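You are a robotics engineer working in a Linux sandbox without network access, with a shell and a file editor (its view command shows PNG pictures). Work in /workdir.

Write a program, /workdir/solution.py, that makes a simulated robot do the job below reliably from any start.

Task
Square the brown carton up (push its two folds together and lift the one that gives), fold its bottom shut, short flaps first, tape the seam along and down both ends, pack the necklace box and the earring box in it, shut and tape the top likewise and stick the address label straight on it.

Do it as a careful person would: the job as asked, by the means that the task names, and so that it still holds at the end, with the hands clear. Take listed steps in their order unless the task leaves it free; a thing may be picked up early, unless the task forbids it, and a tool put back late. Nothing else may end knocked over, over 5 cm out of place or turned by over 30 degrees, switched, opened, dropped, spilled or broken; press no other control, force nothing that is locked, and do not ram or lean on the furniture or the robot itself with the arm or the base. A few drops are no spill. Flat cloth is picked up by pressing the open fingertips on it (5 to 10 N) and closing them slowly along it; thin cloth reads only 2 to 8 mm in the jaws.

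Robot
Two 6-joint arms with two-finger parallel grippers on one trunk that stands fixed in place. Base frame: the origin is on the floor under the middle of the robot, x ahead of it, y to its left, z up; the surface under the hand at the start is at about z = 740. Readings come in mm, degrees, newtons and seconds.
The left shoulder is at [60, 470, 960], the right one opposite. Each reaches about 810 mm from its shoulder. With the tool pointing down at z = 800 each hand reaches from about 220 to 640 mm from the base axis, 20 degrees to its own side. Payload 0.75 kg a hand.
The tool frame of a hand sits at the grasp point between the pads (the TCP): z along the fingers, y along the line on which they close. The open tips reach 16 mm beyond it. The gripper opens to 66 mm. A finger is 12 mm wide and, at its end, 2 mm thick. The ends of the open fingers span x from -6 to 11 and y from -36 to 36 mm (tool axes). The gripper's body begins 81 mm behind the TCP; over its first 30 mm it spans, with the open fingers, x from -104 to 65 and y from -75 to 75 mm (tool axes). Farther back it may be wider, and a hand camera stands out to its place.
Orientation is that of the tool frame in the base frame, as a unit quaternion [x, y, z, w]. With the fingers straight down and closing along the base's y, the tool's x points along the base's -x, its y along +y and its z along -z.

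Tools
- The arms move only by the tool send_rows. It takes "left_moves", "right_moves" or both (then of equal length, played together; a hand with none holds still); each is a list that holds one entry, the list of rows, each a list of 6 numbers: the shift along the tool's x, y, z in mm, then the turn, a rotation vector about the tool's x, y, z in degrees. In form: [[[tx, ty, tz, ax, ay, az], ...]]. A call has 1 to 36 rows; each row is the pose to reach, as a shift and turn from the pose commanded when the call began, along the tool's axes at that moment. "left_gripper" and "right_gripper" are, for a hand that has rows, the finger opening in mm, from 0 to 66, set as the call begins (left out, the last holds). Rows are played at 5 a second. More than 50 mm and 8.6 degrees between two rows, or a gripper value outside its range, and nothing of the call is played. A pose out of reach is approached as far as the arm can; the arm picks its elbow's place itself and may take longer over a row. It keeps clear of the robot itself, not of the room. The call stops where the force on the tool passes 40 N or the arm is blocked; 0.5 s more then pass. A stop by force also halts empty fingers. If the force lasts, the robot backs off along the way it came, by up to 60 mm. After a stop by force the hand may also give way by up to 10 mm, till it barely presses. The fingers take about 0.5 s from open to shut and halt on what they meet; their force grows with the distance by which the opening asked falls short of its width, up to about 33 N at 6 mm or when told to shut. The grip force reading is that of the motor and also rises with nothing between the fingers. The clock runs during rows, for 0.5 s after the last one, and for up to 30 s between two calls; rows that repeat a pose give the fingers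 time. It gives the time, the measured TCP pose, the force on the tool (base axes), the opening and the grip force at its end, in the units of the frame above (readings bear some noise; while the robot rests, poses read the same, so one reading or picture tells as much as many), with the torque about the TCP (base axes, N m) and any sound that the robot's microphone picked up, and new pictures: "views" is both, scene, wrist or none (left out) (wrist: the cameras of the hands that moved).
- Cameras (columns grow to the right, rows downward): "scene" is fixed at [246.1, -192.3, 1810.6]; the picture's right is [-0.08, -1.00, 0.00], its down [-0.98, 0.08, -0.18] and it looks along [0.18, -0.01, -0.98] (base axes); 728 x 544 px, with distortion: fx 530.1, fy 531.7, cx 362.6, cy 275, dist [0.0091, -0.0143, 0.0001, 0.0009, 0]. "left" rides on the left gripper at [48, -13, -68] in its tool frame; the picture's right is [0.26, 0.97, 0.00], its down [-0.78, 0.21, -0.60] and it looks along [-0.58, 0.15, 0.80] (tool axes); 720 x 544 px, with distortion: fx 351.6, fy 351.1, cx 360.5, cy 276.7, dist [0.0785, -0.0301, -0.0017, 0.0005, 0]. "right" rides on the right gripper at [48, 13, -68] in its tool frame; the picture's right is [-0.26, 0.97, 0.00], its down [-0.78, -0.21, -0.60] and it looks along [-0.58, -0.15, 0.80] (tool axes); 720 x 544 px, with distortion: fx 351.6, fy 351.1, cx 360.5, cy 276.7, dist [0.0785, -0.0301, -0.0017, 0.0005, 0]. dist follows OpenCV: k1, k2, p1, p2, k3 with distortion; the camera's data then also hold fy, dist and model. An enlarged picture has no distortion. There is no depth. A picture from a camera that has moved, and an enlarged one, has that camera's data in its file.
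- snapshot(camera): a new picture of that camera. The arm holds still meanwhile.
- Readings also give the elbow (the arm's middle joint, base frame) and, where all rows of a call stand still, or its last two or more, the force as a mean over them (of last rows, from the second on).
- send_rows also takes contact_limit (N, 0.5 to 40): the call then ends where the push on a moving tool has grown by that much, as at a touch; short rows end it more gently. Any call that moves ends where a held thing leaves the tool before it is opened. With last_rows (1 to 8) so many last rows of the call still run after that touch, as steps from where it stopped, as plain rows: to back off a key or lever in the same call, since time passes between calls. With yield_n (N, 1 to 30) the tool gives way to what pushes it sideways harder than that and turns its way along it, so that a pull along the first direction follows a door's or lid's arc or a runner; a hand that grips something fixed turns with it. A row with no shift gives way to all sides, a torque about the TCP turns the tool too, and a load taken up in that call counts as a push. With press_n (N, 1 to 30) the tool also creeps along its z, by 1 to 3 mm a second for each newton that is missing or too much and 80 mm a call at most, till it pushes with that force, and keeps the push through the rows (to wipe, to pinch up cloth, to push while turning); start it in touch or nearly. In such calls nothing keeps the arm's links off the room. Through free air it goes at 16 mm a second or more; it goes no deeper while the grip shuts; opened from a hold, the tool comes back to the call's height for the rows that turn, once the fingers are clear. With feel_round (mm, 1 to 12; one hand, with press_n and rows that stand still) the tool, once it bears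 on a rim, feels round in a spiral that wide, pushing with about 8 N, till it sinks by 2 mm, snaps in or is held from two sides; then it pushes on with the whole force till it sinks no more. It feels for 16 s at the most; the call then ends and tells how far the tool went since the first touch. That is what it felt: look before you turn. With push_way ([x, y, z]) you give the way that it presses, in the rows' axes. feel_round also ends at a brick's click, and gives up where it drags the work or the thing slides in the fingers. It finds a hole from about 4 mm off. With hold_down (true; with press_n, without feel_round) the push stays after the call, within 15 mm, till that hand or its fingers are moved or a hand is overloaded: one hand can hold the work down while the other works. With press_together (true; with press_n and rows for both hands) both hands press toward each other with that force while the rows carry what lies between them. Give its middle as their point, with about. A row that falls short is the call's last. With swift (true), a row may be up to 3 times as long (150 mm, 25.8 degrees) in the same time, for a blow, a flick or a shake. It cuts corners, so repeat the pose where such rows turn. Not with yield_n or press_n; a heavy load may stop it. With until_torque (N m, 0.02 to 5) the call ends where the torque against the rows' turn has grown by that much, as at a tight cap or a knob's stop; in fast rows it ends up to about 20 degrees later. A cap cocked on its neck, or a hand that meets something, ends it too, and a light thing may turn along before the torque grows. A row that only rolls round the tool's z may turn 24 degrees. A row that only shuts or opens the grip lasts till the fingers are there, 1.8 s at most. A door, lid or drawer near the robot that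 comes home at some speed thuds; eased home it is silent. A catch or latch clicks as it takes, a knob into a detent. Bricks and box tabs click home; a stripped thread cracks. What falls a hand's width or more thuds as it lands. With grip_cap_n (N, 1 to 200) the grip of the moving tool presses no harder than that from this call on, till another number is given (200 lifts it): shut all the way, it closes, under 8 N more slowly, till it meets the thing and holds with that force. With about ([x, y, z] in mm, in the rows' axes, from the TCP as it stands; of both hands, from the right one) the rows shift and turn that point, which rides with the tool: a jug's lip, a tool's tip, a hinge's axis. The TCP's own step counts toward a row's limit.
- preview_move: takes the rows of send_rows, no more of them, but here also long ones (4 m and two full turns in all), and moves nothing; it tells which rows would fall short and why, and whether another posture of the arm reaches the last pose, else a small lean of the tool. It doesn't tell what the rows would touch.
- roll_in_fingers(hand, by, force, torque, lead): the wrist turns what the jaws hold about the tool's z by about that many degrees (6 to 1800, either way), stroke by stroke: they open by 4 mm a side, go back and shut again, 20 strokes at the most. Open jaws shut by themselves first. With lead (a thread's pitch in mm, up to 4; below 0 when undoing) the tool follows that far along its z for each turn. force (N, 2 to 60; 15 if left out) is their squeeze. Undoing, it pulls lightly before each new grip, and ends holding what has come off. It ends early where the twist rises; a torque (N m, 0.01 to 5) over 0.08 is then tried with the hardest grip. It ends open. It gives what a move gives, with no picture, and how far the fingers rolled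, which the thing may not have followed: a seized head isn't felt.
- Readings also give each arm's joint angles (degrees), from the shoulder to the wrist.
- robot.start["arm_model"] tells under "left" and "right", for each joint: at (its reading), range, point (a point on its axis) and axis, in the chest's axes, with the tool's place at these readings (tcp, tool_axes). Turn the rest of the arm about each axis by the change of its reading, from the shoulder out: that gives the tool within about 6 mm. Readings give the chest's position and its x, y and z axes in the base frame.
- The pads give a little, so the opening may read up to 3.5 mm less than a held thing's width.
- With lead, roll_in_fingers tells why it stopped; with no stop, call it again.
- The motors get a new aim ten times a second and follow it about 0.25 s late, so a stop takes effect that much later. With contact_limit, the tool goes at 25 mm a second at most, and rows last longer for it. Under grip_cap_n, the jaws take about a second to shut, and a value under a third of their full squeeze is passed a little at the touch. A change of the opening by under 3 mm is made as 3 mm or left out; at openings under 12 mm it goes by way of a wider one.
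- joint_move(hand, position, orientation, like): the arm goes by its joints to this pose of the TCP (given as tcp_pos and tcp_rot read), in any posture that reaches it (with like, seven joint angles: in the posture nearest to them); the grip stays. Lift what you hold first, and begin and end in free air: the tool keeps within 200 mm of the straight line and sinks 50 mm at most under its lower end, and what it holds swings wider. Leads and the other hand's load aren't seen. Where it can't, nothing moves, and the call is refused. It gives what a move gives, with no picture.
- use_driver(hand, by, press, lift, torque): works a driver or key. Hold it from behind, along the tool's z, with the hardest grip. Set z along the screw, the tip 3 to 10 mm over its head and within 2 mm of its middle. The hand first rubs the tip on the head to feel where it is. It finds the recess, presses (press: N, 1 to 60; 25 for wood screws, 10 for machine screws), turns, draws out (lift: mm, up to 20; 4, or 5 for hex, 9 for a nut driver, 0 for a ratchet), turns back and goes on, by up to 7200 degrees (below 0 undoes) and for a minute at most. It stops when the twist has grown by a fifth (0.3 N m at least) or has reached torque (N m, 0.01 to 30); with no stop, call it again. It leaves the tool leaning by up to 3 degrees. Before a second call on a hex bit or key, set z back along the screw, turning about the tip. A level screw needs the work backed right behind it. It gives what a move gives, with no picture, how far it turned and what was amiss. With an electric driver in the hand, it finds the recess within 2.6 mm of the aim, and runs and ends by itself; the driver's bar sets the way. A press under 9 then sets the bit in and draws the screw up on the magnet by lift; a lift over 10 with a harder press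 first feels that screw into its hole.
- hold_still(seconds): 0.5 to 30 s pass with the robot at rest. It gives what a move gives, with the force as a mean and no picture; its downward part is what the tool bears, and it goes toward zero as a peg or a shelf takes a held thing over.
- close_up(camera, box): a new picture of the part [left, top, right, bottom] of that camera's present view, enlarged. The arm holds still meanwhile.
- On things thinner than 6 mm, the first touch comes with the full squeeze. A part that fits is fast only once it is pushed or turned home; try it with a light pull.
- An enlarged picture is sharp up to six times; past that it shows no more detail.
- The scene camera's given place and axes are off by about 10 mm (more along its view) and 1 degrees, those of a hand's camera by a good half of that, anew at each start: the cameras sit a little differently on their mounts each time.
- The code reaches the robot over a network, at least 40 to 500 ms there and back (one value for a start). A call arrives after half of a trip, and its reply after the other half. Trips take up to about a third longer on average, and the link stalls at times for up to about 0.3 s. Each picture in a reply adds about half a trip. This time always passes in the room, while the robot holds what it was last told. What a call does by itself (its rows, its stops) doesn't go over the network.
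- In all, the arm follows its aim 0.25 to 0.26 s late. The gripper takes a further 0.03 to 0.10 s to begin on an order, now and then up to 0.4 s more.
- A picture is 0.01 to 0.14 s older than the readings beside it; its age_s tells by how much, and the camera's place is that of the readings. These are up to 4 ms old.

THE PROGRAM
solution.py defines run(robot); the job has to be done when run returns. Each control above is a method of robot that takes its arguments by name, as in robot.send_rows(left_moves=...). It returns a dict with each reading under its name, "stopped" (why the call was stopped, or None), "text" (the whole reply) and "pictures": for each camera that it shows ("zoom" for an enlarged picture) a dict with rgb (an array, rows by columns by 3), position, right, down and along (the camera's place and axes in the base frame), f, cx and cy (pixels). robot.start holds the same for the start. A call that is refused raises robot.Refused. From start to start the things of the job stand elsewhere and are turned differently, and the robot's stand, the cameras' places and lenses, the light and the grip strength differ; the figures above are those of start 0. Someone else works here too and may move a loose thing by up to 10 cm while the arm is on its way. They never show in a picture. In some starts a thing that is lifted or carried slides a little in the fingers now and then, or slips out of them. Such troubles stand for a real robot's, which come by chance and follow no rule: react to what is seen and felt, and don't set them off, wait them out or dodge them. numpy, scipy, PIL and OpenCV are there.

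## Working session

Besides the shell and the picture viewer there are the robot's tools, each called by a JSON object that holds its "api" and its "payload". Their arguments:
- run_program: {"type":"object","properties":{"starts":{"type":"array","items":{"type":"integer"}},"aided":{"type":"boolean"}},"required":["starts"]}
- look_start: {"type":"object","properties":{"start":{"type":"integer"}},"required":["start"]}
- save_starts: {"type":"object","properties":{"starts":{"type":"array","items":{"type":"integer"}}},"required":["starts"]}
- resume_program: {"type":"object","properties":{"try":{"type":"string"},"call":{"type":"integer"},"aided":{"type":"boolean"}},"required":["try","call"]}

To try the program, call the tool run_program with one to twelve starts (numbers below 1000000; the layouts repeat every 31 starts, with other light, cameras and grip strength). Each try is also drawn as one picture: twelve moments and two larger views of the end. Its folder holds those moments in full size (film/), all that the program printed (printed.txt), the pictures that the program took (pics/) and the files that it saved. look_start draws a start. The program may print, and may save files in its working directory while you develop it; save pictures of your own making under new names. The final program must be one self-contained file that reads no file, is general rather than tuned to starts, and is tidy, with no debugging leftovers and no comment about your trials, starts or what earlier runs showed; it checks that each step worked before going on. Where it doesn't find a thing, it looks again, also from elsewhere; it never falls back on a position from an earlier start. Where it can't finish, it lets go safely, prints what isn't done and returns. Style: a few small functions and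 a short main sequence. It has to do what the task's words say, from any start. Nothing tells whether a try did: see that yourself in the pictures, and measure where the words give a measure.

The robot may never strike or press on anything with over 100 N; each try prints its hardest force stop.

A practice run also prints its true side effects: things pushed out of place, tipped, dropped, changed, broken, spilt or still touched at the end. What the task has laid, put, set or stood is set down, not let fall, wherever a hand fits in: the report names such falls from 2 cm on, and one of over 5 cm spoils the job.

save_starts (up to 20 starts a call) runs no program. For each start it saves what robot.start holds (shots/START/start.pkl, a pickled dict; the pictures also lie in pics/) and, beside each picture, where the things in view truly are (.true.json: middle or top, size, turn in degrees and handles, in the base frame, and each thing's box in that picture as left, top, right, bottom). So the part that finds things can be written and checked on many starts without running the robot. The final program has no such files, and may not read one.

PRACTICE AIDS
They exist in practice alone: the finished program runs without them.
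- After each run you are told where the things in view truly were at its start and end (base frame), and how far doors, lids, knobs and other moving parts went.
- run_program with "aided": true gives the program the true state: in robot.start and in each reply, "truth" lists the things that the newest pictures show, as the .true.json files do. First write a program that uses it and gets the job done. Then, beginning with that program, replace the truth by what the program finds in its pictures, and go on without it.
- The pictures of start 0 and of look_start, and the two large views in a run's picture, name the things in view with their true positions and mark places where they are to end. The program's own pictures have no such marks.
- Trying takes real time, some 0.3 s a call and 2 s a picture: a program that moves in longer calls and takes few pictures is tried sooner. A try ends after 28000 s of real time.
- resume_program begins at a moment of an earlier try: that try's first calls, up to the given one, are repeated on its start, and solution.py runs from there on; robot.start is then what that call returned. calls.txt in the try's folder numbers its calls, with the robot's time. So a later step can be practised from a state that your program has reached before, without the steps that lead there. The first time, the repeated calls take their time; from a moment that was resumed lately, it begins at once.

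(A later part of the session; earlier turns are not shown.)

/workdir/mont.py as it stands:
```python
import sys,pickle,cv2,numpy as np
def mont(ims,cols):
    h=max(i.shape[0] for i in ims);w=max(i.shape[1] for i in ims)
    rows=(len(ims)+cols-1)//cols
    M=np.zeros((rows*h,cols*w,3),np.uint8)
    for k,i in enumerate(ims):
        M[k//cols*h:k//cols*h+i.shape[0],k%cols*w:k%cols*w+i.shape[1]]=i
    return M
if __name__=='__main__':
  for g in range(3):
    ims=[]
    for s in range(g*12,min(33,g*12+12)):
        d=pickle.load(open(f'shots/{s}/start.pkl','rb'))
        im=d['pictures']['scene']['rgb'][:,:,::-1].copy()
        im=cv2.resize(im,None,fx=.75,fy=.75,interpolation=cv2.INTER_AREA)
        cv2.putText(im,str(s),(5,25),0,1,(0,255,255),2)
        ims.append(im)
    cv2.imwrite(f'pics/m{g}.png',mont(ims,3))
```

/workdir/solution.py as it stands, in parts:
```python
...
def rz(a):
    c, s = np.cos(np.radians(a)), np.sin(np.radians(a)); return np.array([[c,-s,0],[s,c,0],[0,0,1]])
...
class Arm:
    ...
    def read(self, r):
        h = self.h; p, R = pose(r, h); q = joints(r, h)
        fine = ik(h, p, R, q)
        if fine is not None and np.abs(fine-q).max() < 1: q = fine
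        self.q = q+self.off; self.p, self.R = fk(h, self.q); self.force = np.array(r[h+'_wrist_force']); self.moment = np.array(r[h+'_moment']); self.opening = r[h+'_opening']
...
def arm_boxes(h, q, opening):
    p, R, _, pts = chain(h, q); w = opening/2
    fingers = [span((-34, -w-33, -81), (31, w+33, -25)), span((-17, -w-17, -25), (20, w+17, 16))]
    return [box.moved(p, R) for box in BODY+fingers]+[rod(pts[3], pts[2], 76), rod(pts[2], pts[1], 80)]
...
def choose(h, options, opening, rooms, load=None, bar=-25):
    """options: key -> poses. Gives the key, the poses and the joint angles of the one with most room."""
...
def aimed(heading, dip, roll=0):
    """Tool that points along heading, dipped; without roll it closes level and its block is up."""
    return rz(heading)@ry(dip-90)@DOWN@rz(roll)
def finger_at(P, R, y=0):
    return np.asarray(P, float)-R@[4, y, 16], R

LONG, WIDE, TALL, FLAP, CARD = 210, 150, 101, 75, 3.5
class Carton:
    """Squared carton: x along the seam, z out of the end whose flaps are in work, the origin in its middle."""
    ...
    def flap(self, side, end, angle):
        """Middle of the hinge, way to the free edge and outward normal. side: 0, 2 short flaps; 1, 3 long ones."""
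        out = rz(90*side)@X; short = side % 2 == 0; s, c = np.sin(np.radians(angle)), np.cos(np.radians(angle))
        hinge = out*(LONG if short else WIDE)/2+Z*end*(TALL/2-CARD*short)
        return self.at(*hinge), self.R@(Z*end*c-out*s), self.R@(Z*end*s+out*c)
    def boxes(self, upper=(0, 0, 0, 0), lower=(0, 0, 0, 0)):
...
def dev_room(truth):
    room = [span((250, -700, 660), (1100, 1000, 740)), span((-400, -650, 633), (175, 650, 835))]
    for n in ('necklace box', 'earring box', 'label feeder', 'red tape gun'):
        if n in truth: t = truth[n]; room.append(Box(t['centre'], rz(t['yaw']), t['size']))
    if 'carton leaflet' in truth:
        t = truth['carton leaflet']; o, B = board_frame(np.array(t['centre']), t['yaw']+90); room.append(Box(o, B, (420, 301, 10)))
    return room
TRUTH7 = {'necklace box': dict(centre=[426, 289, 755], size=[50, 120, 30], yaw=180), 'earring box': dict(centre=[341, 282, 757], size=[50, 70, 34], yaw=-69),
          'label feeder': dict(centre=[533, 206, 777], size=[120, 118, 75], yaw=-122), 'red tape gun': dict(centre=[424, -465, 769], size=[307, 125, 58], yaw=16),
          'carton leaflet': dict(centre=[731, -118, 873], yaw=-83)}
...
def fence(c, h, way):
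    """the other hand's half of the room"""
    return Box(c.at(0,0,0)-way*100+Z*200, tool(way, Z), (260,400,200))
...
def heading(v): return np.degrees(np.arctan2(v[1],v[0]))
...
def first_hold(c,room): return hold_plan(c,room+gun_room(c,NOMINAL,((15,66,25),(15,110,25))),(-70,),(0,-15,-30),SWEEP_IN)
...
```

```bash
cd /workdir; cat dev/k2.py dev/k3.py; for e in e7 e8 e16 e18 e35 e36; do echo "#### $e"; cat dev/$e.py; done; cat dev/tools.py show
```

```text
def standing(b, high=125.5, up=1):
    t=b.truth['brown carton']; R=rz(t['yaw'])
    return Carton(np.r_[np.array(t['centre'][:2])+R[:2,1]*76.75, 740+high], R)
def fence(c, h, way):
    """the other hand's half of the room"""
    return Box(c.at(0,0,0)-way*100+Z*200, tool(way, Z), (260,400,200))
def fold_plan(c, h, side, angles, room, others, r=55, x=0):
    out=c.R@rz(90*side)@X; inward=np.degrees(np.arctan2(-out[1],-out[0]))
    def spot(th, gap=0):
        hinge,way,normal=c.flap(side,1,th); return hinge+r*way+(CARD+gap)*normal-c.R[:,0]*(45 if side==3 else 70)*(side%2)
    def state(th):
        a=list(others); a[side]=th; return a
    opts={}
    for head in (-40,-20,0,20,40,55):
        for d0,d1 in ((45,60),(55,70),(60,80)) if angles[-1]>100 else ((35,45),(45,55),(55,65)):
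            for roll in (0,90,180,-90):
                R=lambda th:aimed(inward+head,d0+(d1-d0)*max(0,th)/angles[-1],roll)
                opts[head,d0,roll]=[finger_at(spot(0,25),R(0))]+[finger_at(spot(th),R(th)) for th in angles]
    rooms=[room+c.boxes(state(th))+[fence(c,h,out)] for th in [0]+list(angles)]
    return choose(h,opts,0,rooms)
def raised(a,up):
    p,R=a.aim; home=unit([60-p[0],470*SIDE[a.h]-p[1],0])
    for k in range(8):
        q=ik(a.h,p+Z*up+home*12*k,R,a.goal)
        if q is not None and joint_margin(q)>4: break
    return p+Z*up+home*12*k,R
def lift(b,hs,up=60): b.follow({h:[raised(b.arms[h],up)] for h in hs},speed=12)
def fold(b, c, sides, angles, room, others, rep):
    plans={h:fold_plan(c,h,s,angles,room,others) for h,s in sides.items()}
    for h,(k,poses,qs) in plans.items(): travel(b,h,qs[0],room+c.boxes(others),0)
    b.follow({h:p[1][1:] for h,p in plans.items()},speed=8); rep(angles[-1])
def astride(c,side,x,z,y,lean_,flip):
    Q=c.R@rz(90*side); R=Q@tool(-Z,X*flip)@ry(-lean_)
    return finger_at(c.c+Q@[x,y,47+z],R)
def crimp_plan(c,h,side,room):
    opts={(y,l,f):[astride(c,side,x,z,y,l,f) for x,z in ((98,62),(94,-32),(102,-32))] for y in (-20,0,20) for l in (0,10,20,-10,-20) for f in (1,-1)}
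    up=[70,0,70,0]; up[side]=None
    return choose(h,opts,66,room+c.boxes(up))
def crimp(b,c,h,side,room,rep):
    key,p,qs=crimp_plan(c,h,side,room); travel(b,h,qs[0],room+c.boxes([70,0,70,0]),66)
    b.go(h,p[1],p[2],speed=10); b.grip(h,14); b.grip(h,14); b.grip(h,66); b.go(h,(p[2][0]+75*Z,p[2][1])); rep('off')

def astride_seam(c,x,y,z,heading,dip,roll): return finger_at(c.at(x,y,54+z),aimed(heading,dip,roll))
def gun_in_tool(b):
    t=b.truth['red tape gun']; a=b.R
    ce=a.R.T@(t['centre']-a.p); d=ce-a.R.T@(t['handles'][0]-a.p)
    G=ry(-np.degrees(np.arctan2(d[2],d[0])))
    G=G@rz(np.degrees(np.arcsin(d[1]/np.linalg.norm(d)))-11)
    return ce,G
HANG=(np.array([66,20.5,70]),ry(-41.7))
ROLLER=np.array([141.5,-48.5,0])
GUN=[span((-153,-30,-17),(-27,-6,17)),span((-14,-44,-29),(92,61,29)),span((90,-60,-29),(153,-20,29))]
def gun_at(c,held,x,z,tilt,y=0):
    G=c.R@ry(tilt)@np.column_stack([-Z,-X,Y]); R=G@held[1].T
    return c.at(x,y,z)-G@ROLLER-R@held[0],R
def gun_skin(held): return np.vstack([g.moved(*held).skin(20) for g in GUN])
def gun_boxes(held,p,R): return [g.moved(*held).moved(p,R) for g in GUN]
def hold_plan(c,room):
    extra=[]
    for x,z in ((-125,0),(-110,66),(-45,66)):
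        p,R=gun_at(c,HANG,x,z,0); extra+=gun_boxes(HANG,p,R)+arm_boxes('right',min(ik_all('right',p,R),key=lambda q:abs(q[3])),22)
    yaw=np.degrees(np.arctan2(c.R[1,0],c.R[0,0]))
    opts={(x,hd,dip,roll):[astride_seam(c,x,y,z,yaw+hd,dip,roll) for y,z in ((16,75),(16,45),(8,20),(0,0))] for x in (35,50) for hd in (-35,-45,-55) for dip in (45,52,60) for roll in (0,180)}
    return choose('left',opts,66,room+extra+c.boxes([90,90,90,90]))
def take_gun(b,room,g=(424,-465,16)):
    G=lambda x,y,z:np.array([g[0],g[1],740.])+rz(g[2])@[x,y,z]
    def at(i,lam):
        v=ry(i)@[-233,0,29]; R=rz(g[2])@ry(-lam)@DOWN
        return G(148+v[0],-18,v[2])-R@[4,0,8],R
    p,R=at(0,0)
    travel(b,'right',min(ik_all('right',p+100*Z,R),key=lambda q:abs(q[3])),room,66); b.go('right',(p,R)); b.settle('right'); b.grip('right',0); b.grip('right',0)
    b.go('right',*[at(i,lam) for i,lam in ((15,20),(30,55),(42,80),(50,78),(62,66))],speed=12,turn=4)
    p,R=at(62,66); b.go('right',(p+50*Z,R),speed=10)
    b.go('right',(p+110*Z,rz(g[2])@ry(-37)@DOWN),speed=10,turn=3)
def roller_now(b,c):
    t=b.truth['red tape gun']; ce,G=gun_in_tool(b); a=b.R
    return c.R.T@(a.p+a.R@(ce+G@ROLLER)-c.c)
def zoom_at(b,P,half=55):
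    v=b.view(); u=proj(v,np.array([P],float))[0]; b.look('scene',[u[0]-half*4/3,u[1]-half,u[0]+half*4/3,u[1]+half])
def side_plan(c,room,x=-30):
    yaw=np.degrees(np.arctan2(c.R[1,0],c.R[0,0]))
    slab=[Box(c.at(0,-50,250),c.R,(700,170,390))]
    opts={(hd,dip,roll):[astride_seam(c,x,58,z,yaw+hd,dip,roll) for z in (30,0)] for hd in (-60,-75,-90) for dip in (35,45,55) for roll in (0,180,90,-90)}
    return choose('left',opts,0,room+slab+c.boxes([90,90,90,90]))
def eye_at(b,h,P,frm,room,load=None):
    a=b.arms[h]; d=unit(np.subtract(P,frm)); opts={}
    for roll in range(0,360,30):
        cam=np.array([-.25,.06*SIDE[h],1.05]); A=tool(cam,Y); R=tool(d,[.3,.5,.2])@rz(roll)@A.T
        opts[roll]=[(np.asarray(frm,float)-R@[48,-13*SIDE[h],-68],R)]
    k,p,q=choose(h,opts,66,around(b,h,room)); travel(b,h,q[0],room,66); return b.view(h)
def holding(phi,xg):
    G=ry(phi-90); return np.array([4,0,8.])+G@[-xg,18,0],G

def gun_rep(b,c,t):
    b.look(); t_=b.truth['red tape gun']; d=c.R.T@np.subtract(t_['handles'][0],t_['centre']); ce,G=gun_in_tool(b); k=b.truth['brown carton']
    print(t,'roller',roller_now(b,c).round(),'tilt',round(np.degrees(np.arctan2(d[0],d[2]))-11),'phi',round(np.degrees(np.arctan2(G[0,0],G[2,0]))),'e',(c.R.T@(b.R.p-b.R.aim[0])).round(),'o',b.R.opening,'box',k['centre'],k['yaw'],k['tilt'],'M',round((c.R.T@b.R.moment)[1],1),'Le',(c.R.T@(b.L.p-b.L.aim[0])).round())
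def standing(b, high=125.5, up=1):
    b.look(); t=b.truth['brown carton']; R=rz(t['yaw'])
    w=[b.truth[k]['now'] if k!='back wall' else 180-b.truth[k]['now'] for k in ('left wall','right wall','back wall') if k in b.truth]
    return Carton(np.r_[np.array(t['centre'][:2])+(rz(t['yaw']+(w[0] if w else 90))@X)[:2]*76.75, 740+high], R)
def heading(v): return np.degrees(np.arctan2(v[1],v[0]))
GUN_WEIGHT, GUN_MIDDLE = 4.5, np.array([10,0,0.])
def roll_at(c,held,x,z,tilt,y=0,force=(0,0)):
    """Tool pose and load with the roller's axle at x, z of the carton, pushed back by force (along x, along z)."""
    G=c.R@ry(tilt)@np.column_stack([-Z,-X,Y]); F=c.R@[force[0],0,force[1]]
    grip=held[1].T@([4,0,8]-held[0]); lever=G@(ROLLER-grip)
    pry=(np.cross(lever,F)+np.cross(G@(GUN_MIDDLE-grip),-Z*GUN_WEIGHT))@G[:,2]/1000
    R=G@rz(-4.5*np.tanh(pry/.9)-.3*pry)@held[1].T
    return c.at(x,y,z)-lever-R@[4,0,8],R,wrench(F,lever+R@[4,0,8])
def gun_room(c,held,stations):
    extra=[]
    for s in stations:
        p,R=gun_at(c,held,*s); extra+=gun_boxes(held,p,R)+[box.moved(p,R) for box in BODY]
    return extra
def hold_plan(c,room,xs,heads,sweep):
    yaw=heading(c.R[:,0])
    opts={(x,hd,dip,roll):[astride_seam(c,x,y,z,yaw+hd,dip,roll) for y,z in sweep] for x in xs for hd in heads for dip in (38,45,52,60) for roll in (0,180)}
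    return choose('left',opts,66,room+c.boxes([90,90,90,90]))
def bear(b,force):
    a=b.L; b.go('left',(*a.aim,wrench(Z*force,a.aim[1]@[4,0,16])),speed=4)
SWEEP_IN=((16,75),(16,45),(8,20),(0,0))
NOMINAL=holding(37,-85)
def first_hold(c,room): return hold_plan(c,room+gun_room(c,NOMINAL,((15,66,25),(15,110,25))),(-70,),(0,-15,-30),SWEEP_IN)
def last_hold(c,room):
    yaw=heading(c.R[:,0]); room=room+gun_room(c,NOMINAL,((-140,0,0),(-122,0,8),(-122,50,8)))+c.boxes([90]*4)
    for y in (25,35,45,55):
        opts={(x,y,hd,dip,roll):[astride_seam(c,x,y,z,yaw+hd,dip,roll) for z in (30,0)] for x in (-50,-25,0) for hd in (-35,-50,-65) for dip in (35,45,55) for roll in (0,90,180,-90)}
        try: return choose('left',opts,0,room,bar=8)
        except RuntimeError: pass
    return choose('left',opts,0,room)
def flaps(b): return ' '.join(f"{''.join(w[0] for w in k.split())}={v['now']:.0f}" for k, v in sorted(b.truth.items()) if 'now' in v and abs(v['now']) > 1.5 and k not in ('back wall', 'right wall'))
def gun_rep(b,c,t):
    n=standing(b,c.c[2]-740); t_=b.truth['red tape gun']; d=c.R.T@np.subtract(t_['handles'][0],t_['centre']); ce,G=gun_in_tool(b)
    print(t,'roller',roller_now(b,c).round(),'tilt',round(np.degrees(np.arctan2(d[0],d[2]))-11),'phi',round(np.degrees(np.arctan2(G[0,0],G[2,0]))),'dq',b.R.q-b.R.goal,'o',b.R.opening,'box',(c.R.T@(n.c-c.c))[:2].round(),round(heading(n.R[:,0])),'M',round((c.R.T@b.R.moment)[1],1),'Le',(c.R.T@(b.L.p-b.L.aim[0])).round())
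def first_strip(b,c,held,rep):
    G=lambda *a,**k:roll_at(c,held,*a,**k)
    b.go('right',G(130,110,0,-230),G(50,100,20,-90),G(15,85,25),speed=20,turn=3); b.settle('right'); rep('over')
    b.go('right',G(15,66,25),G(15,66,25,force=(0,10)),speed=5); rep('down')
    b.go('right',G(102,66,28,force=(0,10)),speed=5); rep('end')
    b.go('right',G(104,68,30),G(122,66,42),G(126,46,50),speed=6,turn=3); rep('round')
    b.go('right',G(120.5,46,50),G(120.5,46,50,force=(9,0)),speed=5); rep('wall')
    b.go('right',G(120.5,2,50,force=(9,0)),speed=4); rep('low')
    b.go('right',G(122,2,50),G(150,10,48),G(160,90,30),G(140,100,15,-120),speed=10,turn=3); rep('cut')
def second_strip(b,c,held,rep):
    G=lambda *a,**k:roll_at(c,held,*a,**k)
    b.go('right',G(-30,90,0,-140),G(-140,70,0,-60),G(-140,5,0),speed=20,turn=3); b.settle('right'); rep('pre')
    yield
    b.go('right',G(-121,4,4),G(-120.5,4,6,force=(-8.5,0)),speed=5); rep('wall')
    b.go('right',G(-120.5,46,6,force=(-8.5,0)),speed=4); rep('high')
    b.go('right',G(-122,46,6),speed=4); yield
    b.go('right',G(-124,70,8),G(-102,72,10),G(-102,66,10),G(-102,66,10,force=(0,10)),speed=6); rep('top')
    b.go('right',G(30,66,15,force=(0,10)),speed=5); rep('mid')
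    b.go('right',G(30,68,15),G(60,110,15),G(130,110,0,-230),speed=12,turn=3); rep('cut')
def gripnear(c,depth,lift=0,x=0,slant=-10): return c.at(x,-76.75,125.5-depth+lift), c.R@ry(slant)@tool(-Z,Y)
def carry(b,c0,to,yaw,room):
    y0=heading(c0.R[:,0]); turn=[Carton(c0.c+np.r_[to-c0.c[:2],0]*k,rz(y0+(yaw-y0)*k)) for k in (0,.33,.66,1)]
    opts={(s,f):[(p,R@rz(f)) for p,R in [gripnear(c0,-25,0,0,s),gripnear(c0,10,0,0,s)]+[gripnear(c,10,25,0,s) for c in turn]+[gripnear(turn[-1],10,0,0,s),gripnear(turn[-1],-30,0,0,s)]] for s in (-20,-10,0,10) for f in (0,180)}
    k,p,q=choose('right',opts,30,room); travel(b,'right',q[0],room+c0.boxes(),30)
    b.go('right',p[1],speed=8); b.settle('right'); b.grip('right',0); b.go('right',*p[2:-1],speed=10); b.settle('right'); b.grip('right',30); b.go('right',p[-1])
#### e7
def run(robot):
    robot=Log(robot); b=dev_load(robot,'017_start7/state_ready.pkl')
    o=np.array([415,-60,740.]); C=rz(-89); ex,ey=C[:,0],C[:,1]
    P=lambda x,y,z:o+C@[x,y,z]
    RL=lean(ex,42,ex); RR=lean(-ex,27,-ex)
    tl=lambda x,z,y=0:(P(x,-30+y,z)-RL@[4,0,16],RL)
    tr=lambda x,z,y=0:(P(x,-30+y,z)-RR@[4,-33,16],RR)
    b.follow({'left':[tl(-114,0),tl(-109,0)],'right':[tr(268,8.5),tr(260,8.5)]},speed=5); b.settle('right',tol=.7); b.say()
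    for l,r in ((2,2),(12,12)):
        ok=b.follow({'left':[tl(-106+l,-1,-l*.6)],'right':[tr(255-r,8.5,-r*.3)]},speed=3); b.say((l,r))
        if not ok: return
    for z in (4,8,14,22,35,50):
        ok=b.follow({'left':[tl(-106+12,-1,-7)],'right':[tr(255-14-(150-np.sqrt(150**2-z*z)),8.5+z,-4)]},speed=3); b.say(z); b.look(); b.state()
        if not ok: break
    b.look('left'); b.look('right')
#### e8
def run(robot):
    robot=Log(robot); b=dev_load(robot,'017_start7/state_ready.pkl')
    o=np.array([415,-60,740.]); C=rz(-89); ex,ey=C[:,0],C[:,1]
    P=lambda x,y,z:o+C@[x,y,z]
    RL=lean(ex,42,ex); RR=lean(-ex,27,-ex)
    tl=lambda x,z,y=0:(P(x,-30+y,z)-RL@[4,0,16],RL)
    tr=lambda x,z,y=0:(P(x,-30+y,z)-RR@[4,-33,16],RR)
    def arc(th,push): return tr(105+150*np.cos(np.radians(th))-push,3.5+150*np.sin(np.radians(th)))
    b.follow({'left':[tl(-114,0),tl(-109,0)],'right':[tr(268,8.5),tr(260,8.5)]},speed=5); b.settle('right',tol=.7)
    b.follow({'left':[tl(-104,-1),tl(-94,-1,-7)],'right':[tr(253,8.5),tr(243,8.5,-4)]},speed=3); b.say()
    b.follow({'left':[tl(-94,-1,-7)]*3,'right':[arc(t,14) for t in (5,10,15)]},speed=4); b.say(); b.look(); b.state()
    b.follow({'left':[tl(-106+l,-1,-l*.6) for l in (10,8,6)],'right':[arc(t,p) for t,p in ((22,12),(30,9),(40,6))]},speed=8); b.say(); b.look(); b.state()
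    b.go('right',*[arc(t,5) for t in (50,60)],speed=10); b.say(); b.look(); b.state()
    b.go('right',*[arc(t,3) for t in (70,80,89)],speed=10); b.say(); b.look(); b.state(); b.look('right')
    dev_save(b,'up')
    for t in (80,70,55):
        b.go('right',arc(t,-2),speed=10); b.say(t); b.look(); b.state()
    b.look('right'); b.look('left')
#### e16
def run(robot):
    robot=Log(robot); b=dev_load(robot,'019_start7/state_up.pkl')
    o=np.array([416,-61,740.]); C=rz(-89); ex,ey=C[:,0],C[:,1]
    P=lambda x,y,z:o+C@[x,y,z]
    RR=lean(-ex,27,-ex)
    tl=lambda x,z,y=0,l=42:finger_at(P(x,-30+y,z),lean(ex,l,ex))
    tr=lambda x,z,y=0:(P(x,-30+y,z)-RR@[4,-33,16],RR)
    def arc(th,down): return tr(105+(150-down)*np.cos(np.radians(th)),3.5+(150-down)*np.sin(np.radians(th)))
    def rep(t): b.look(); b.brief(t)
    b.go('right',arc(89,7)); b.go('left',tl(-130,10),tl(-230,130))
    for t in (100,110,120,130,140):
        b.go('right',arc(t,7),speed=8); rep(t)
    b.robot.hold_still(seconds=5); rep('held')
    b.go('right',arc(130,4),arc(120,3),arc(110,2),speed=8); rep('110')
    p,R=arc(110,2); b.go('right',(p+30*Z,R),speed=8); rep('off')
    b.go('right',(p+70*Z+60*ex,R)); rep('off')
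    b.robot.hold_still(seconds=20); rep('later')
    dev_save(b,'over')
#### e18
c0=Carton((418,-62,818.5),C7.R)
def plan(c):
    steps=tipped(c,(410,-120),0)
    opts={(x,t,f):[nipl(c,x,-22,t,f)]+[nipl(s,x,12,t,f) for s in steps] for x in (0,20) for t in (0,10,20) for f in (1,-1)}
    rooms=[dev_room(TRUTH7)+c.boxes()]*2+[dev_room(TRUTH7)]*6
    return steps,choose('right',opts,30,rooms)
push=[finger_at(c0.at(0,76,125.5+d)-8*Z,aimed(1,75)) for d in (25,-48)]
def run(robot):
    robot=Log(robot); b=dev_load(robot,'034_start7/state_over.pkl')
    def rep(t): b.look(); b.brief(t)
    b.swing({'left':PARK['left']})
    key,poses,qs=choose('right',{0:push},0,dev_room(TRUTH7)); travel(b,'right',qs[0],dev_room(TRUTH7)+c0.boxes(),0)
    b.go('right',poses[1],speed=8); b.go('right',(poses[1][0]+[-15,0,40],poses[1][1])); rep('pushed')
    t=b.truth['brown carton']; c=Carton(np.r_[t['centre'][:2],818.5],rz(t['yaw'])@np.column_stack([X,Z,-Y]))
    steps,(key,poses,qs)=plan(c)
    travel(b,'right',qs[0],dev_room(TRUTH7)+c.boxes(),30)
    b.go('right',poses[1],speed=10); b.grip('right',0); rep('grip'); b.say()
    b.go('right',*poses[2:5],speed=12); rep(45)
    b.go('right',*poses[5:7],speed=12); rep(90)
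    b.go('right',poses[7],speed=6); rep('down')
    b.grip('right',30); rep('loose')
    b.go('right',nipl(steps[-1],key[0],-40,*key[1:3]),speed=10); rep('free')
    print(steps[-1].c,{k:v['centre'] for k,v in b.truth.items() if 'wall' in k})
    dev_save(b,'stand')
#### e35
def run(robot):
    robot=Log(robot); b=dev_load(robot,'047_start7/state_stand.pkl'); room=dev_room(TRUTH7)
    def rep(t): pass
    carry(b,standing(b),np.array([425,-95]),-52,room); c=standing(b)
    fold(b,c,{'left':2,'right':0},[0,15,30,45,60,75,90,105,122],room,[0,0,0,0],rep); lift(b,SIDE,80)
    travel(b,'left',PARK['left'],room+c.boxes([55,0,55,0]))
    for side in (0,2): crimp(b,standing(b),'right',side,room,rep)
    c=standing(b); dev_save(b,'crimped')
    fold(b,c,{'right':3,'left':1},[0,15,30,45,60,75,92],room,[90,0,90,0],rep); lift(b,['left'],80)
    c=standing(b); k,p,q=first_hold(c,room)
    travel(b,'left',q[0],room+c.boxes([90,45,90,90]),66); b.go('left',*p[1:],speed=8); bear(b,18)
    lift(b,['right'],80); c=standing(b); print(c.c,heading(c.R[:,0]),flaps(b))
    take_gun(b,room+c.boxes([90]*4)); b.R.weight=(GUN_WEIGHT,NOMINAL[0]+NOMINAL[1]@GUN_MIDDLE)
    b.look(); held=gun_in_tool(b); dev_save(b,'gun',held=held)
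    first_strip(b,c,held,lambda t:gun_rep(b,c,t)); zoom_at(b,c.at(0,0,50),80); dev_save(b,'strip1',held=held)
    pickle.dump(DEVLOG,open('devlog.pkl','wb'))
#### e36
def run(robot):
    robot=Log(robot); b=dev_load(robot,'067_start7/state_crimped.pkl'); room=dev_room(TRUTH7)
    def rep(t): c=standing(b); print(t,c.c[:2].round(),round(heading(c.R[:,0])),flaps(b),'Le',(c.R.T@(b.L.p-b.L.aim[0])).round())
    c=standing(b); rep('start')
    fold(b,c,{'right':3,'left':1},[0,15,30,45,60,75,92],room,[90,0,90,0],rep); lift(b,['left'],80); rep('up')
    c=standing(b); k,p,q=first_hold(c,room)
    travel(b,'left',q[0],room+c.boxes([90,45,90,90]),66); b.go('left',*p[1:],speed=8); rep('on'); bear(b,14); rep('bear')
    lift(b,['right'],80); c=standing(b); dev_save(b,'held')
    take_gun(b,room+c.boxes([90]*4)); b.R.weight=(GUN_WEIGHT,NOMINAL[0]+NOMINAL[1]@GUN_MIDDLE)
    b.look(); held=gun_in_tool(b); print(held[0],NOMINAL[0]); b.look('right'); dev_save(b,'gun',held=held)
    first_strip(b,c,held,lambda t:gun_rep(b,c,t)); zoom_at(b,c.at(0,0,50),80); dev_save(b,'strip1',held=held)
    pickle.dump(DEVLOG,open('devlog.pkl','wb'))
import sys,glob
sys.path.insert(0,'/workdir')
from mont import mont
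def load_view(run,name,state):
    f=glob.glob(f'/workdir/runs/{run}*/pics/{name}*.png')[0]
    v=json.load(open(f[:-4]+'.json')); v['rgb']=cv2.imread(f)[...,::-1].copy()
    st,rest,_=pickle.load(open(glob.glob(f'/workdir/runs/{state[0]}*/state_{state[1]}.pkl')[0],'rb'))
    h=[k for k in ('left','right') if k in f.split('/')[-1]]; h=h[0] if h else None
    v['hand']=h; v['q']=h and st[h]['q']-st[h]['off']
    v['cam']=true_cam(v,st[h]['off'],st[h]['mount']) if h else true_cam(v,None,rest['scene_error'])
    return v,st,rest
def overlay(v,lines,box=None,S=4,gain=1.3):
    im=v['rgb'][...,::-1]; x0,y0,x1,y1=box or (0,0,im.shape[1],im.shape[0])
    im=cv2.convertScaleAbs(cv2.resize(im[y0:y1,x0:x1],None,fx=S,fy=S,interpolation=cv2.INTER_CUBIC),alpha=gain)
    for L in lines:
        uv=(proj(v,np.array(L,float))+.5-[x0,y0])*S
        if np.abs(uv).max()<2e4: cv2.polylines(im,[np.round(uv*8).astype(np.int32)],False,(255,255,0),1,cv2.LINE_AA,3)
    return im
def why(h, poses, opening, rooms, load=None):
    if not isinstance(rooms[0], list): rooms=[rooms]*len(poses)
    sols=ik_all(h,*poses[0])
    if not sols: print('no ik at first'); return
    q=min(sols,key=lambda q:abs(q[3])); s=''
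    for p,room in zip(poses,rooms):
        n=ik(h,*p,q)
        if n is None: print('  out of reach',p[0]); continue
        q=n; g=clearances(h,q,opening,room,load,True); print('  ',p[0].round(),q.round(),'gap',g.min().round(),'box',g.argmin(),'of',len(g))
#!/usr/bin/env python3
import sys,glob,cv2
sys.path.insert(0,'/workdir')
from mont import mont
run=glob.glob('/workdir/runs/'+sys.argv[1]+'*')[0]; sel=sys.argv[2] if len(sys.argv)>2 else ':'; cols=int(sys.argv[3]) if len(sys.argv)>3 else 2; sc=float(sys.argv[4]) if len(sys.argv)>4 else 1
fs=sorted(glob.glob(run+'/pics/*.png'))
fs=eval('fs[%s]'%sel) if ':' in sel else [fs[int(i)] for i in sel.split(',')]
ims=[]
for f in fs:
    im=cv2.resize(cv2.imread(f),None,fx=sc,fy=sc,interpolation=cv2.INTER_AREA); cv2.putText(im,f.split('/')[-1][:-4],(4,16),0,.55,(0,255,255),2); ims.append(im)
cv2.imwrite('/workdir/pics/a.png',mont(ims,cols)); print(len(fs),'pictures')
```

View /workdir/start0/pics/000_scene.png

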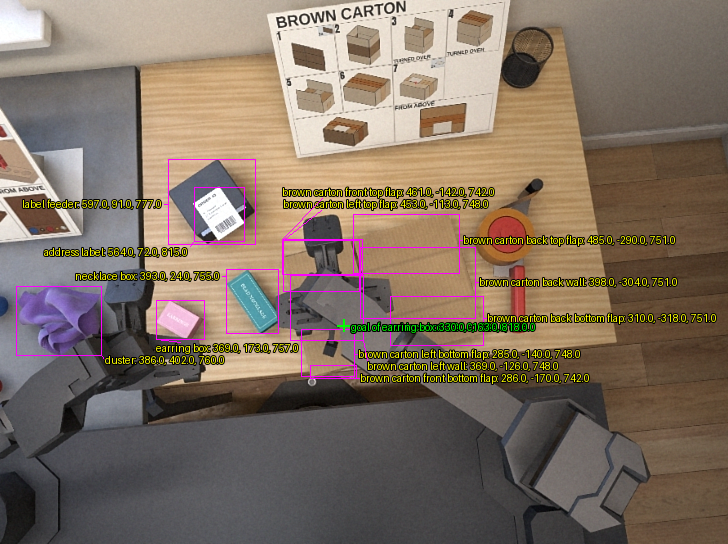

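```bash
cd /workdir; ls runs | tail -5; ls runs/068*; cat runs/068*/printed.txt | tail -40; cat shots/7/*.true.json | head -c 100; ls shots/7 shots/7/pics; python3 - <<'E'
import json,glob
t=json.load(open(glob.glob('/workdir/shots/7/**/*scene*.true.json',recursive=True)[0]))
for x in (t if isinstance(t,list) else t.get('things',t)): print(x)
E
```

```text
064_start7
065_start7
066_start7
067_start7
068_start7
calls.txt
film
film.png
pics
printed.txt
solution.py
state_gun.pkl
state_held.pkl
start [423. -94.] -50 lbf=87 lw=88 rbf=94 Le [ 2. -2. -1.]
   choose right [-20  35 -90] score 12 [ 73.  -2. 125. -73.  43.  14.] [ 63.  16. 107. -57.  35.  -5.]
   choose left [ 20  35 -90] score 13 [31. 51. 41. 55. 88. -1.] [42. 46. 54. 46. 74.  1.]
92 [440. -88.] -44 bbf=83 btf=2 fbf=87 lbf=90 lw=89 rbf=94 Le [6. 7. 9.]
up [440. -88.] -44 bbf=42 btf=2 fbf=87 lbf=90 lw=89 rbf=94 Le [ 2. -3.  4.]
   choose left [-70   0  45 180] score 13 [  60.   21.   84.  -20.   33. -152.] [  61.   27.   90.  -32.   23. -137.]
on [440. -88.] -44 bbf=57 btf=2 fbf=90 lbf=93 lw=90 rbf=94 Le [ 9. 13. 23.]
bear [440. -88.] -44 bbf=62 btf=2 fbf=91 lbf=94 lw=89 rbf=94 Le [ 7. 14. 19.]
SAVED held after call 20 t 375.9
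[48.8 20.6 78.5] [55.2 18.  75.9]
SAVED gun after call 30 t 398.8
over roller [ 5. -1. 81.] tilt 27 phi 38 dq [-0.   0.3 -0.4  0.3  0.2  0.4] o 21.9 box [ 1. -1.] -44 M -0.3 Le [0. 7. 3.]
  EXTRA 410.8 send_rows {'heard': 'rip'}
down roller [ 4.  1. 65.] tilt 27 phi 37 dq [ 0.  -0.2 -0.4  0.5  0.3  1.2] o 21.9 box [ 1. -1.] -44 M 0.8 Le [0. 7. 2.]
  EXTRA 415.9 send_rows {'heard': 'rip, rip'}
end roller [85.  2. 64.] tilt 31 phi 37 dq [ 0.4 -0.  -0.1 -0.3  0.2  1.6] o 22.3 box [ 1. -1.] -44 M 0.5 Le [0. 7. 2.]
Traceback (most recent call last):
  File "solution.py", line 713, in run
    first_strip(b,c,held,lambda t:gun_rep(b,c,t)); zoom_at(b,c.at(0,0,50),80); dev_save(b,'strip1',held=held)
    ~~~~~~~~~~~^^^^^^^^^^^^^^^^^^^^^^^^^^^^^^^^^^
  File "solution.py", line 683, in first_strip
    b.go('right',G(104,68,30),G(122,66,42),G(126,46,50),speed=6,turn=3); rep('round')
    ~~~~^^^^^^^^^^^^^^^^^^^^^^^^^^^^^^^^^^^^^^^^^^^^^^^^^^^^^^^^^^^^^^^
  File "solution.py", line 209, in go
    return self.follow({h: list(poses)}, {} if grip is None else {h: grip}, **kw)
           ~~~~~~~~~~~^^^^^^^^^^^^^^^^^^^^^^^^^^^^^^^^^^^^^^^^^^^^^^^^^^^^^^^^^^^
  File "solution.py", line 191, in follow
    if q is None or (q < LO).any() or (q > HI).any(): raise RuntimeError(f'{h} cannot reach {p} {q}')
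                                                      ^^^^^^^^^^^^^^^^^^^^^^^^^^^^^^^^^^^^^^^^^^^^^^^
RuntimeError: right cannot reach [ 600.8 -271.8 1128.1] None
shots/7:
pics
start.pkl

shots/7/pics:
000_left.json
000_left.png
000_left.true.json
000_right.json
000_right.png
000_right.true.json
000_scene.json
000_scene.png
000_scene.true.json
{'name': 'brown carton', 'centre': [415.0, -60.0, 742.0], 'size': [210.0, 101.0, 4.0], 'yaw': -89.0, 'tilt': 0, 'foot_top_z': [740.0, 743.0]}
{'name': 'necklace box', 'centre': [366.0, 119.0, 755.0], 'size': [50.0, 120.0, 30.0], 'yaw': -120.0, 'tilt': 0, 'foot_top_z': [740.0, 770.0], 'box': [313, 265, 321, 286]}
{'name': 'brown carton inside', 'top': [371.0, -61.0, 818.0], 'size': [198.0, 138.0], 'yaw': -89.0}
{'name': 'earring box', 'centre': [341.0, 282.0, 757.0], 'size': [50.0, 70.0, 34.0], 'yaw': -69.0, 'tilt': 0, 'foot_top_z': [740.0, 774.0], 'box': [195, 192, 243, 240]}
{'name': 'address label', 'centre': [501.0, 226.0, 815.0], 'size': [60.0, 90.0, 0.0], 'yaw': -122.0, 'tilt': 0, 'foot_top_z': [814.0, 816.0], 'box': [279, 156, 334, 190]}
{'name': 'label feeder', 'centre': [533.0, 206.0, 777.0], 'size': [120.0, 118.0, 75.0], 'yaw': -122.0, 'tilt': 0, 'foot_top_z': [740.0, 815.0], 'box': [292, 141, 365, 223]}
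{'name': 'brown carton left bottom flap', 'centre': [330.0, -32.0, 748.0], 'handles': [[301.0, -57.0, 749.0]], 'moves': 'turns', 'axis': [0.02, -1.0, 0.03], 'pivot': [368.0, -31.0, 748.0], 'now': 0.0, 'shut_open': [90.0, 0.0], 'box': [287, 309, 367, 401]}
{'name': 'brown carton front bottom flap', 'centre': [327.0, -62.0, 742.0], 'handles': [[296.0, -29.0, 742.0]], 'moves': 'turns', 'axis': [-0.02, 1.0, 0.0], 'pivot': [365.0, -61.0, 742.0], 'now': 0.0, 'shut_open': [90.0, 0.0], 'box': [300, 364, 367, 434]}
{'name': 'brown carton left wall', 'centre': [415.0, -30.0, 748.0], 'moves': 'turns', 'axis': [-1.0, -0.02, 0.0], 'pivot': [417.0, -105.0, 749.0], 'now': 2.0, 'shut_open': [90.0, 0.0], 'box': [311, 275, 411, 372]}
{'name': 'brown carton back bottom flap', 'centre': [330.0, -212.0, 751.0], 'handles': [[301.0, -247.0, 751.0]], 'moves': 'turns', 'axis': [0.02, -1.0, 0.0], 'pivot': [368.0, -211.0, 751.0], 'now': 0.0, 'shut_open': [90.0, 0.0], 'box': [332, 375, 457, 512]}
{'name': 'brown carton back wall', 'centre': [419.0, -210.0, 751.0], 'moves': 'turns', 'axis': [-1.0, -0.02, 0.0], 'pivot': [421.0, -315.0, 749.0], 'now': 178.0, 'shut_open': [90.0, 0.0], 'box': [367, 335, 505, 479]}
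{'name': 'brown carton left top flap', 'centre': [500.0, -28.0, 748.0], 'handles': [[529.0, -27.0, 748.0]], 'moves': 'turns', 'axis': [-0.02, 1.0, -0.03], 'pivot': [461.0, -29.0, 748.0], 'now': 0.0, 'shut_open': [90.0, 0.0], 'box': [355, 251, 443, 335]}
{'name': 'brown carton front top flap', 'centre': [504.0, -58.0, 742.0], 'handles': [[534.0, -57.0, 742.0]], 'moves': 'turns', 'axis': [0.02, -1.0, 0.0], 'pivot': [466.0, -59.0, 742.0], 'now': 0.0, 'shut_open': [90.0, 0.0], 'box': [388, 251, 446, 336]}
{'name': 'brown carton back top flap', 'centre': [508.0, -208.0, 751.0], 'handles': [[538.0, -207.0, 751.0]], 'moves': 'turns', 'axis': [-0.02, 1.0, 0.0], 'pivot': [470.0, -209.0, 751.0], 'now': 0.0, 'shut_open': [90.0, 0.0], 'box': [415, 308, 537, 432]}
{'name': 'duster', 'centre': [336.0, 502.0, 760.0], 'corners': [[292.0, 544.0, 763.0], [285.0, 430.0, 746.0], [390.0, 440.0, 741.0], [392.0, 612.0, 741.0]], 'top_z': 809.0, 'own_corners': [[322.0, 521.0, 741.0], [285.0, 430.0, 746.0], [390.0, 440.0, 741.0], [392.0, 612.0, 741.0]], 'lies_open': 0.18, 'box': [120, 95, 192, 183]}cat: 'shots/7/*.true.json': No such file or directory
```

View /workdir/dev/leaf.png

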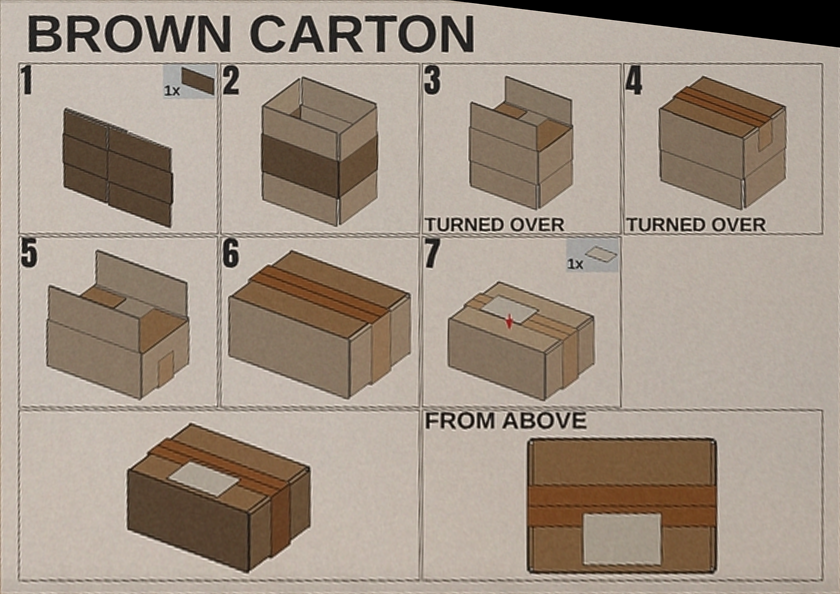

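```bash
cd /workdir; cat /tmp/t.py; cat runs/068*/calls.txt | tail -45 | cut -c1-150
```

```text
exec(open('/workdir/solution.py').read()); exec(open('/workdir/dev/tools.py').read())
class Fake:
    def go(s,h,*p,**k): why(h,[x[:2] for x in p],22,room)
    def settle(s,*a): pass
c=Carton((428,-85,865.5),rz(-52)); room=dev_room({k:v for k,v in TRUTH7.items() if 'gun' not in k})
first_strip(Fake(),c,NOMINAL,lambda t:0); list(second_strip(Fake(),c,NOMINAL,lambda t:0))
137 323.4 s send_rows
138 326.4 s send_rows
139 327.8 s send_rows
140 329.0 s send_rows
141 330.4 s send_rows
142 332.0 s send_rows
143 332.3 s snapshot
144 332.8 s snapshot
145 333.2 s snapshot
146 337.6 s send_rows
147 341.2 s send_rows
148 343.1 s send_rows
149 347.6 s send_rows
150 351.6 s send_rows
151 351.9 s snapshot
152 354.4 s send_rows
153 354.6 s snapshot
154 355.1 s snapshot
155 357.7 s send_rows
156 365.7 s send_rows
157 367.7 s send_rows
158 370.6 s send_rows
159 370.9 s snapshot
160 373.4 s send_rows
161 373.6 s snapshot
162 375.9 s send_rows
163 376.1 s snapshot
164 377.8 s send_rows
165 382.6 s send_rows
166 384.4 s send_rows
167 386.0 s send_rows
168 387.1 s send_rows
169 393.9 s send_rows
170 395.9 s send_rows
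171 398.8 s send_rows
172 399.0 s snapshot
173 399.4 s snapshot
174 405.3 s send_rows
175 406.5 s send_rows
176 407.6 s send_rows
177 407.9 s snapshot
178 410.8 s send_rows
179 411.0 s snapshot
180 415.9 s send_rows
181 416.1 s snapshot
```

```bash
cd /workdir; ls -la runs/068*/film | head -20; cp runs/068*/film.png pics/a.png
```

```text
total 3104
drwxr-xr-x 2 agent agent   4096 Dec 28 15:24 .
drwxr-xr-x 4 agent agent   4096 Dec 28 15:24 ..
-rw-r--r-- 1 agent agent 265669 Jan  1  1970 00_259s.png
-rw-r--r-- 1 agent agent 254744 Jan  1  1970 01_292s.png
-rw-r--r-- 1 agent agent 254366 Jan  1  1970 02_326s.png
-rw-r--r-- 1 agent agent 263834 Jan  1  1970 03_332s.png
-rw-r--r-- 1 agent agent 263818 Jan  1  1970 04_333s.png
-rw-r--r-- 1 agent agent 266936 Jan  1  1970 05_352s.png
-rw-r--r-- 1 agent agent 265115 Jan  1  1970 06_355s.png
-rw-r--r-- 1 agent agent 265846 Jan  1  1970 07_374s.png
-rw-r--r-- 1 agent agent 258892 Jan  1  1970 08_396s.png
-rw-r--r-- 1 agent agent 266569 Jan  1  1970 09_399s.png
-rw-r--r-- 1 agent agent 257860 Jan  1  1970 10_411s.png
-rw-r--r-- 1 agent agent 261744 Jan  1  1970 11_416s.png
```

View /workdir/runs/068_start7/film.png

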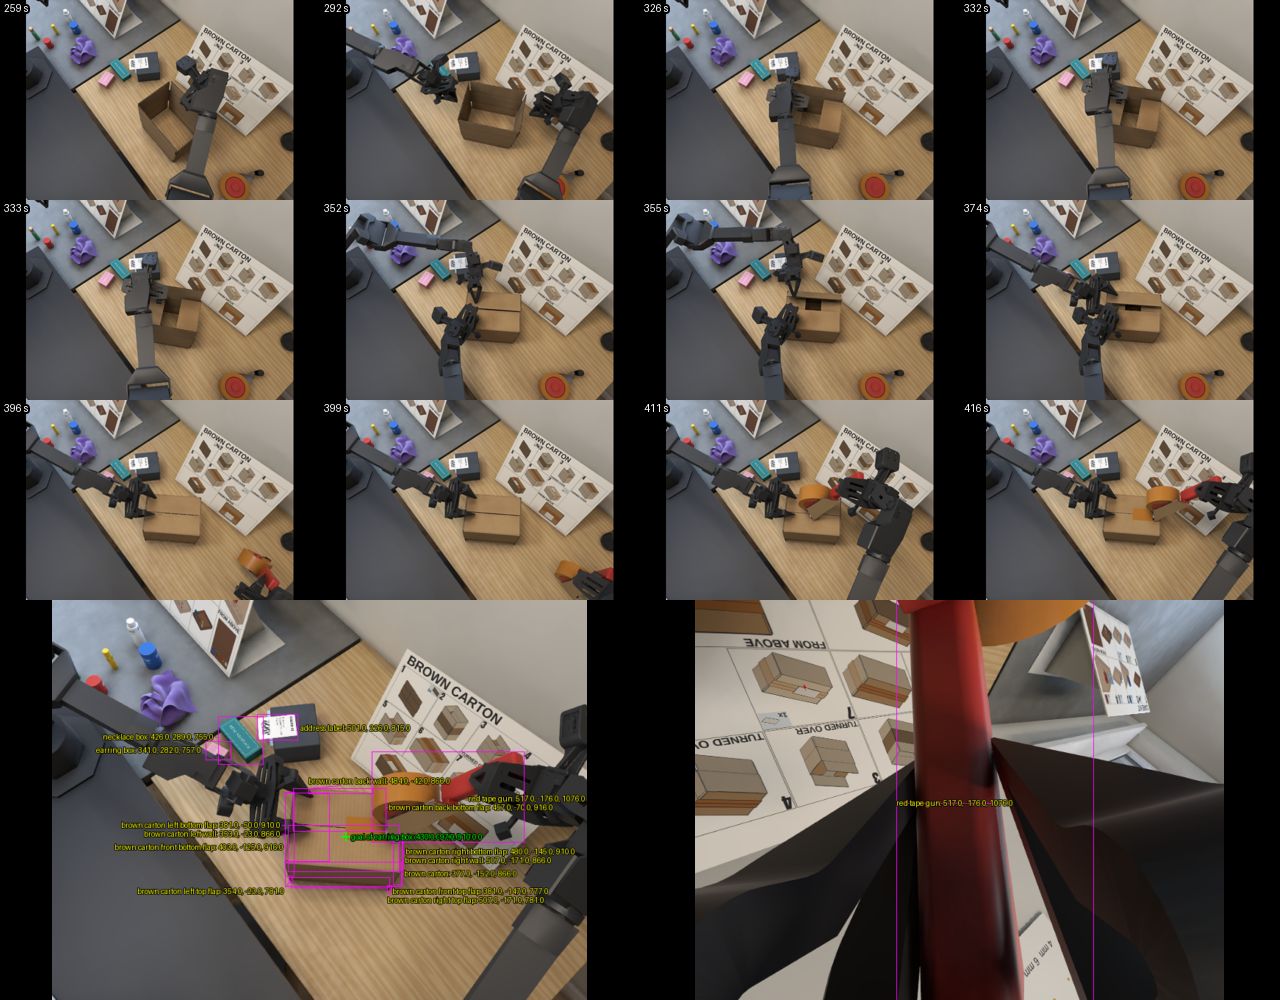

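```bash
cd /workdir; cat > dev/k4.py <<'E'
def push_plan(c,h,side,angles,room,others,x,r=55,heads=(-40,-20,0,20,40,55,70)):
    out=c.R@rz(90*side)@X; inward=heading(-out)
    def spot(th,gap=0):
        hinge,way,normal=c.flap(side,1,th); return hinge+r*way+(CARD+gap)*normal+c.R[:,0]*x
    def state(th):
        a=list(others); a[side]=th; return a
    opts={}
    for head in heads:
        for d0,d1 in ((35,45),(45,55),(55,65)):
            for roll in (0,90,180,-90):
                R=lambda th:aimed(inward+head,d0+(d1-d0)*max(0,th)/angles[-1],roll)
                opts[head,d0,roll]=[finger_at(spot(angles[0],25),R(angles[0]))]+[finger_at(spot(th),R(th)) for th in angles]
    rooms=[room+c.boxes(state(th)) for th in [angles[0]]+list(angles)]
    return choose(h,opts,0,rooms)
LONG_ANGLES=[0,15,30,45,60,75,92]
def long_plans(c,room,x=-50):
    return {h:push_plan(c,h,s,LONG_ANGLES,room+[fence(c,h,c.R@rz(90*s)@X)],[90,0,90,0],x) for h,s in (('left',1),('right',3))}
def hands_at(h,qs,opening): return [box for q in qs for box in arm_boxes(h,q,opening)]
E
./mk k1 k2 k3 k4 e36; cat > /tmp/t.py <<'E'
exec(open('/workdir/solution.py').read()); exec(open('/workdir/dev/tools.py').read())
room=dev_room(TRUTH7)
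for z in (865.5,794):
  c=Carton((423,-94,z),rz(-50))
  for x in (-60,-30,0):
    print(z,x)
    try: P=long_plans(c,room,x)
    except Exception as e: print(e)
  k,p,q=first_hold(c,room)
  L=hands_at('left',q,66)
  for x in (20,50,70):
    print('right at',x)
    try: push_plan(c,'right',3,[35,60,75,92],room+L,[90,90,90,0],x,heads=(-40,-20,0,20,40,55,70,90))
    except Exception as e: print(e)
E
time python3 /tmp/t.py
```

```text
865.5 -60
   choose left [ 40  35 180] score 12 [32. 36. 69. 58. 63. 90.] [ 44.  36.  73.  48.  53. 100.]
   choose right [-20  35 -90] score 12 [ 75.  -0. 124. -72.  45.  15.] [ 65.  17. 106. -57.  37.  -4.]
865.5 -30
   choose left [ 40  35 180] score 12 [33. 43. 57. 56. 66. 96.] [ 44.  43.  61.  45.  56. 105.]
   choose right [-20  35 -90] score 12 [ 71.  -3. 127. -74.  41.  14.] [ 61.  15. 109. -57.  34.  -6.]
865.5 0
   choose left [ 40  35 180] score 11 [ 34.  52.  40.  53.  69. 103.] [ 44.  51.  46.  42.  61. 111.]
   choose right [-20  35 -90] score 12 [ 65.  -5. 130. -76.  37.  13.] [ 57.  13. 111. -58.  30.  -8.]
   choose left [-70 -30  38   0] score 13 [ 48.  21.  86.  47.  35. -62.] [ 50.  27.  92.  62.  26. -79.]
right at 20
   choose right [ 0 55 90] score 16 [ 45.  -0. 109.  -4.  40.  98.] [44. 15. 99. -3. 41. 96.]
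right at 50
   choose right [ 0 55 90] score 16 [ 40.  -0. 110.  -0.  40.  90.] [40. 15. 99. -0. 41. 90.]
right at 70
   choose right [  0  55 -90] score 16 [ 38.  -0. 109.   2.  40. -93.] [ 38.  15.  99.   1.  41. -92.]
794 -60
   choose left [ 40  35 180] score 11 [32. 41. 74. 63. 58. 80.] [44. 42. 77. 54. 47. 90.]
   choose right [-20  35 -90] score 12 [ 75.   9. 129. -87.  42.  35.] [ 65.  25. 109. -72.  32.  15.]
794 -30
   choose left [ 40  35 180] score 11 [33. 47. 62. 60. 60. 86.] [44. 48. 65. 50. 50. 96.]
   choose right [-20  35  90] score 12 [ 70.   6. 133.  87. -39.  38.] [ 61.  23. 113. 103. -28.  16.]
794 0
   choose left [ 40  35 180] score 8 [34. 55. 48. 57. 63. 93.] [ 44.  55.  51.  46.  54. 103.]
   choose right [-20  35  90] score 12 [ 64.   4. 136.  81. -35.  40.] [ 56.  21. 116.  99. -25.  17.]
   choose left [-70 -30  38   0] score 11 [ 48.  26.  92.  62.  28. -80.] [  50.   34.   95.   84.   23. -103.]
right at 20
   choose right [ 0 55 90] score 16 [ 45.   6. 117.  -6.  26. 100.] [ 44.  22. 104.  -4.  29.  97.]
right at 50
   choose right [ 0 55 90] score 16 [ 40.   6. 117.  -0.  26.  90.] [ 40.  21. 104.  -0.  29.  90.]
right at 70
   choose right [  0  55 -90] score 16 [ 38.   6. 117.   2.  26. -94.] [ 38.  22. 104.   1.  29. -93.]
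real	0m19.130s
user	0m18.487s
sys	0m0.212s
```

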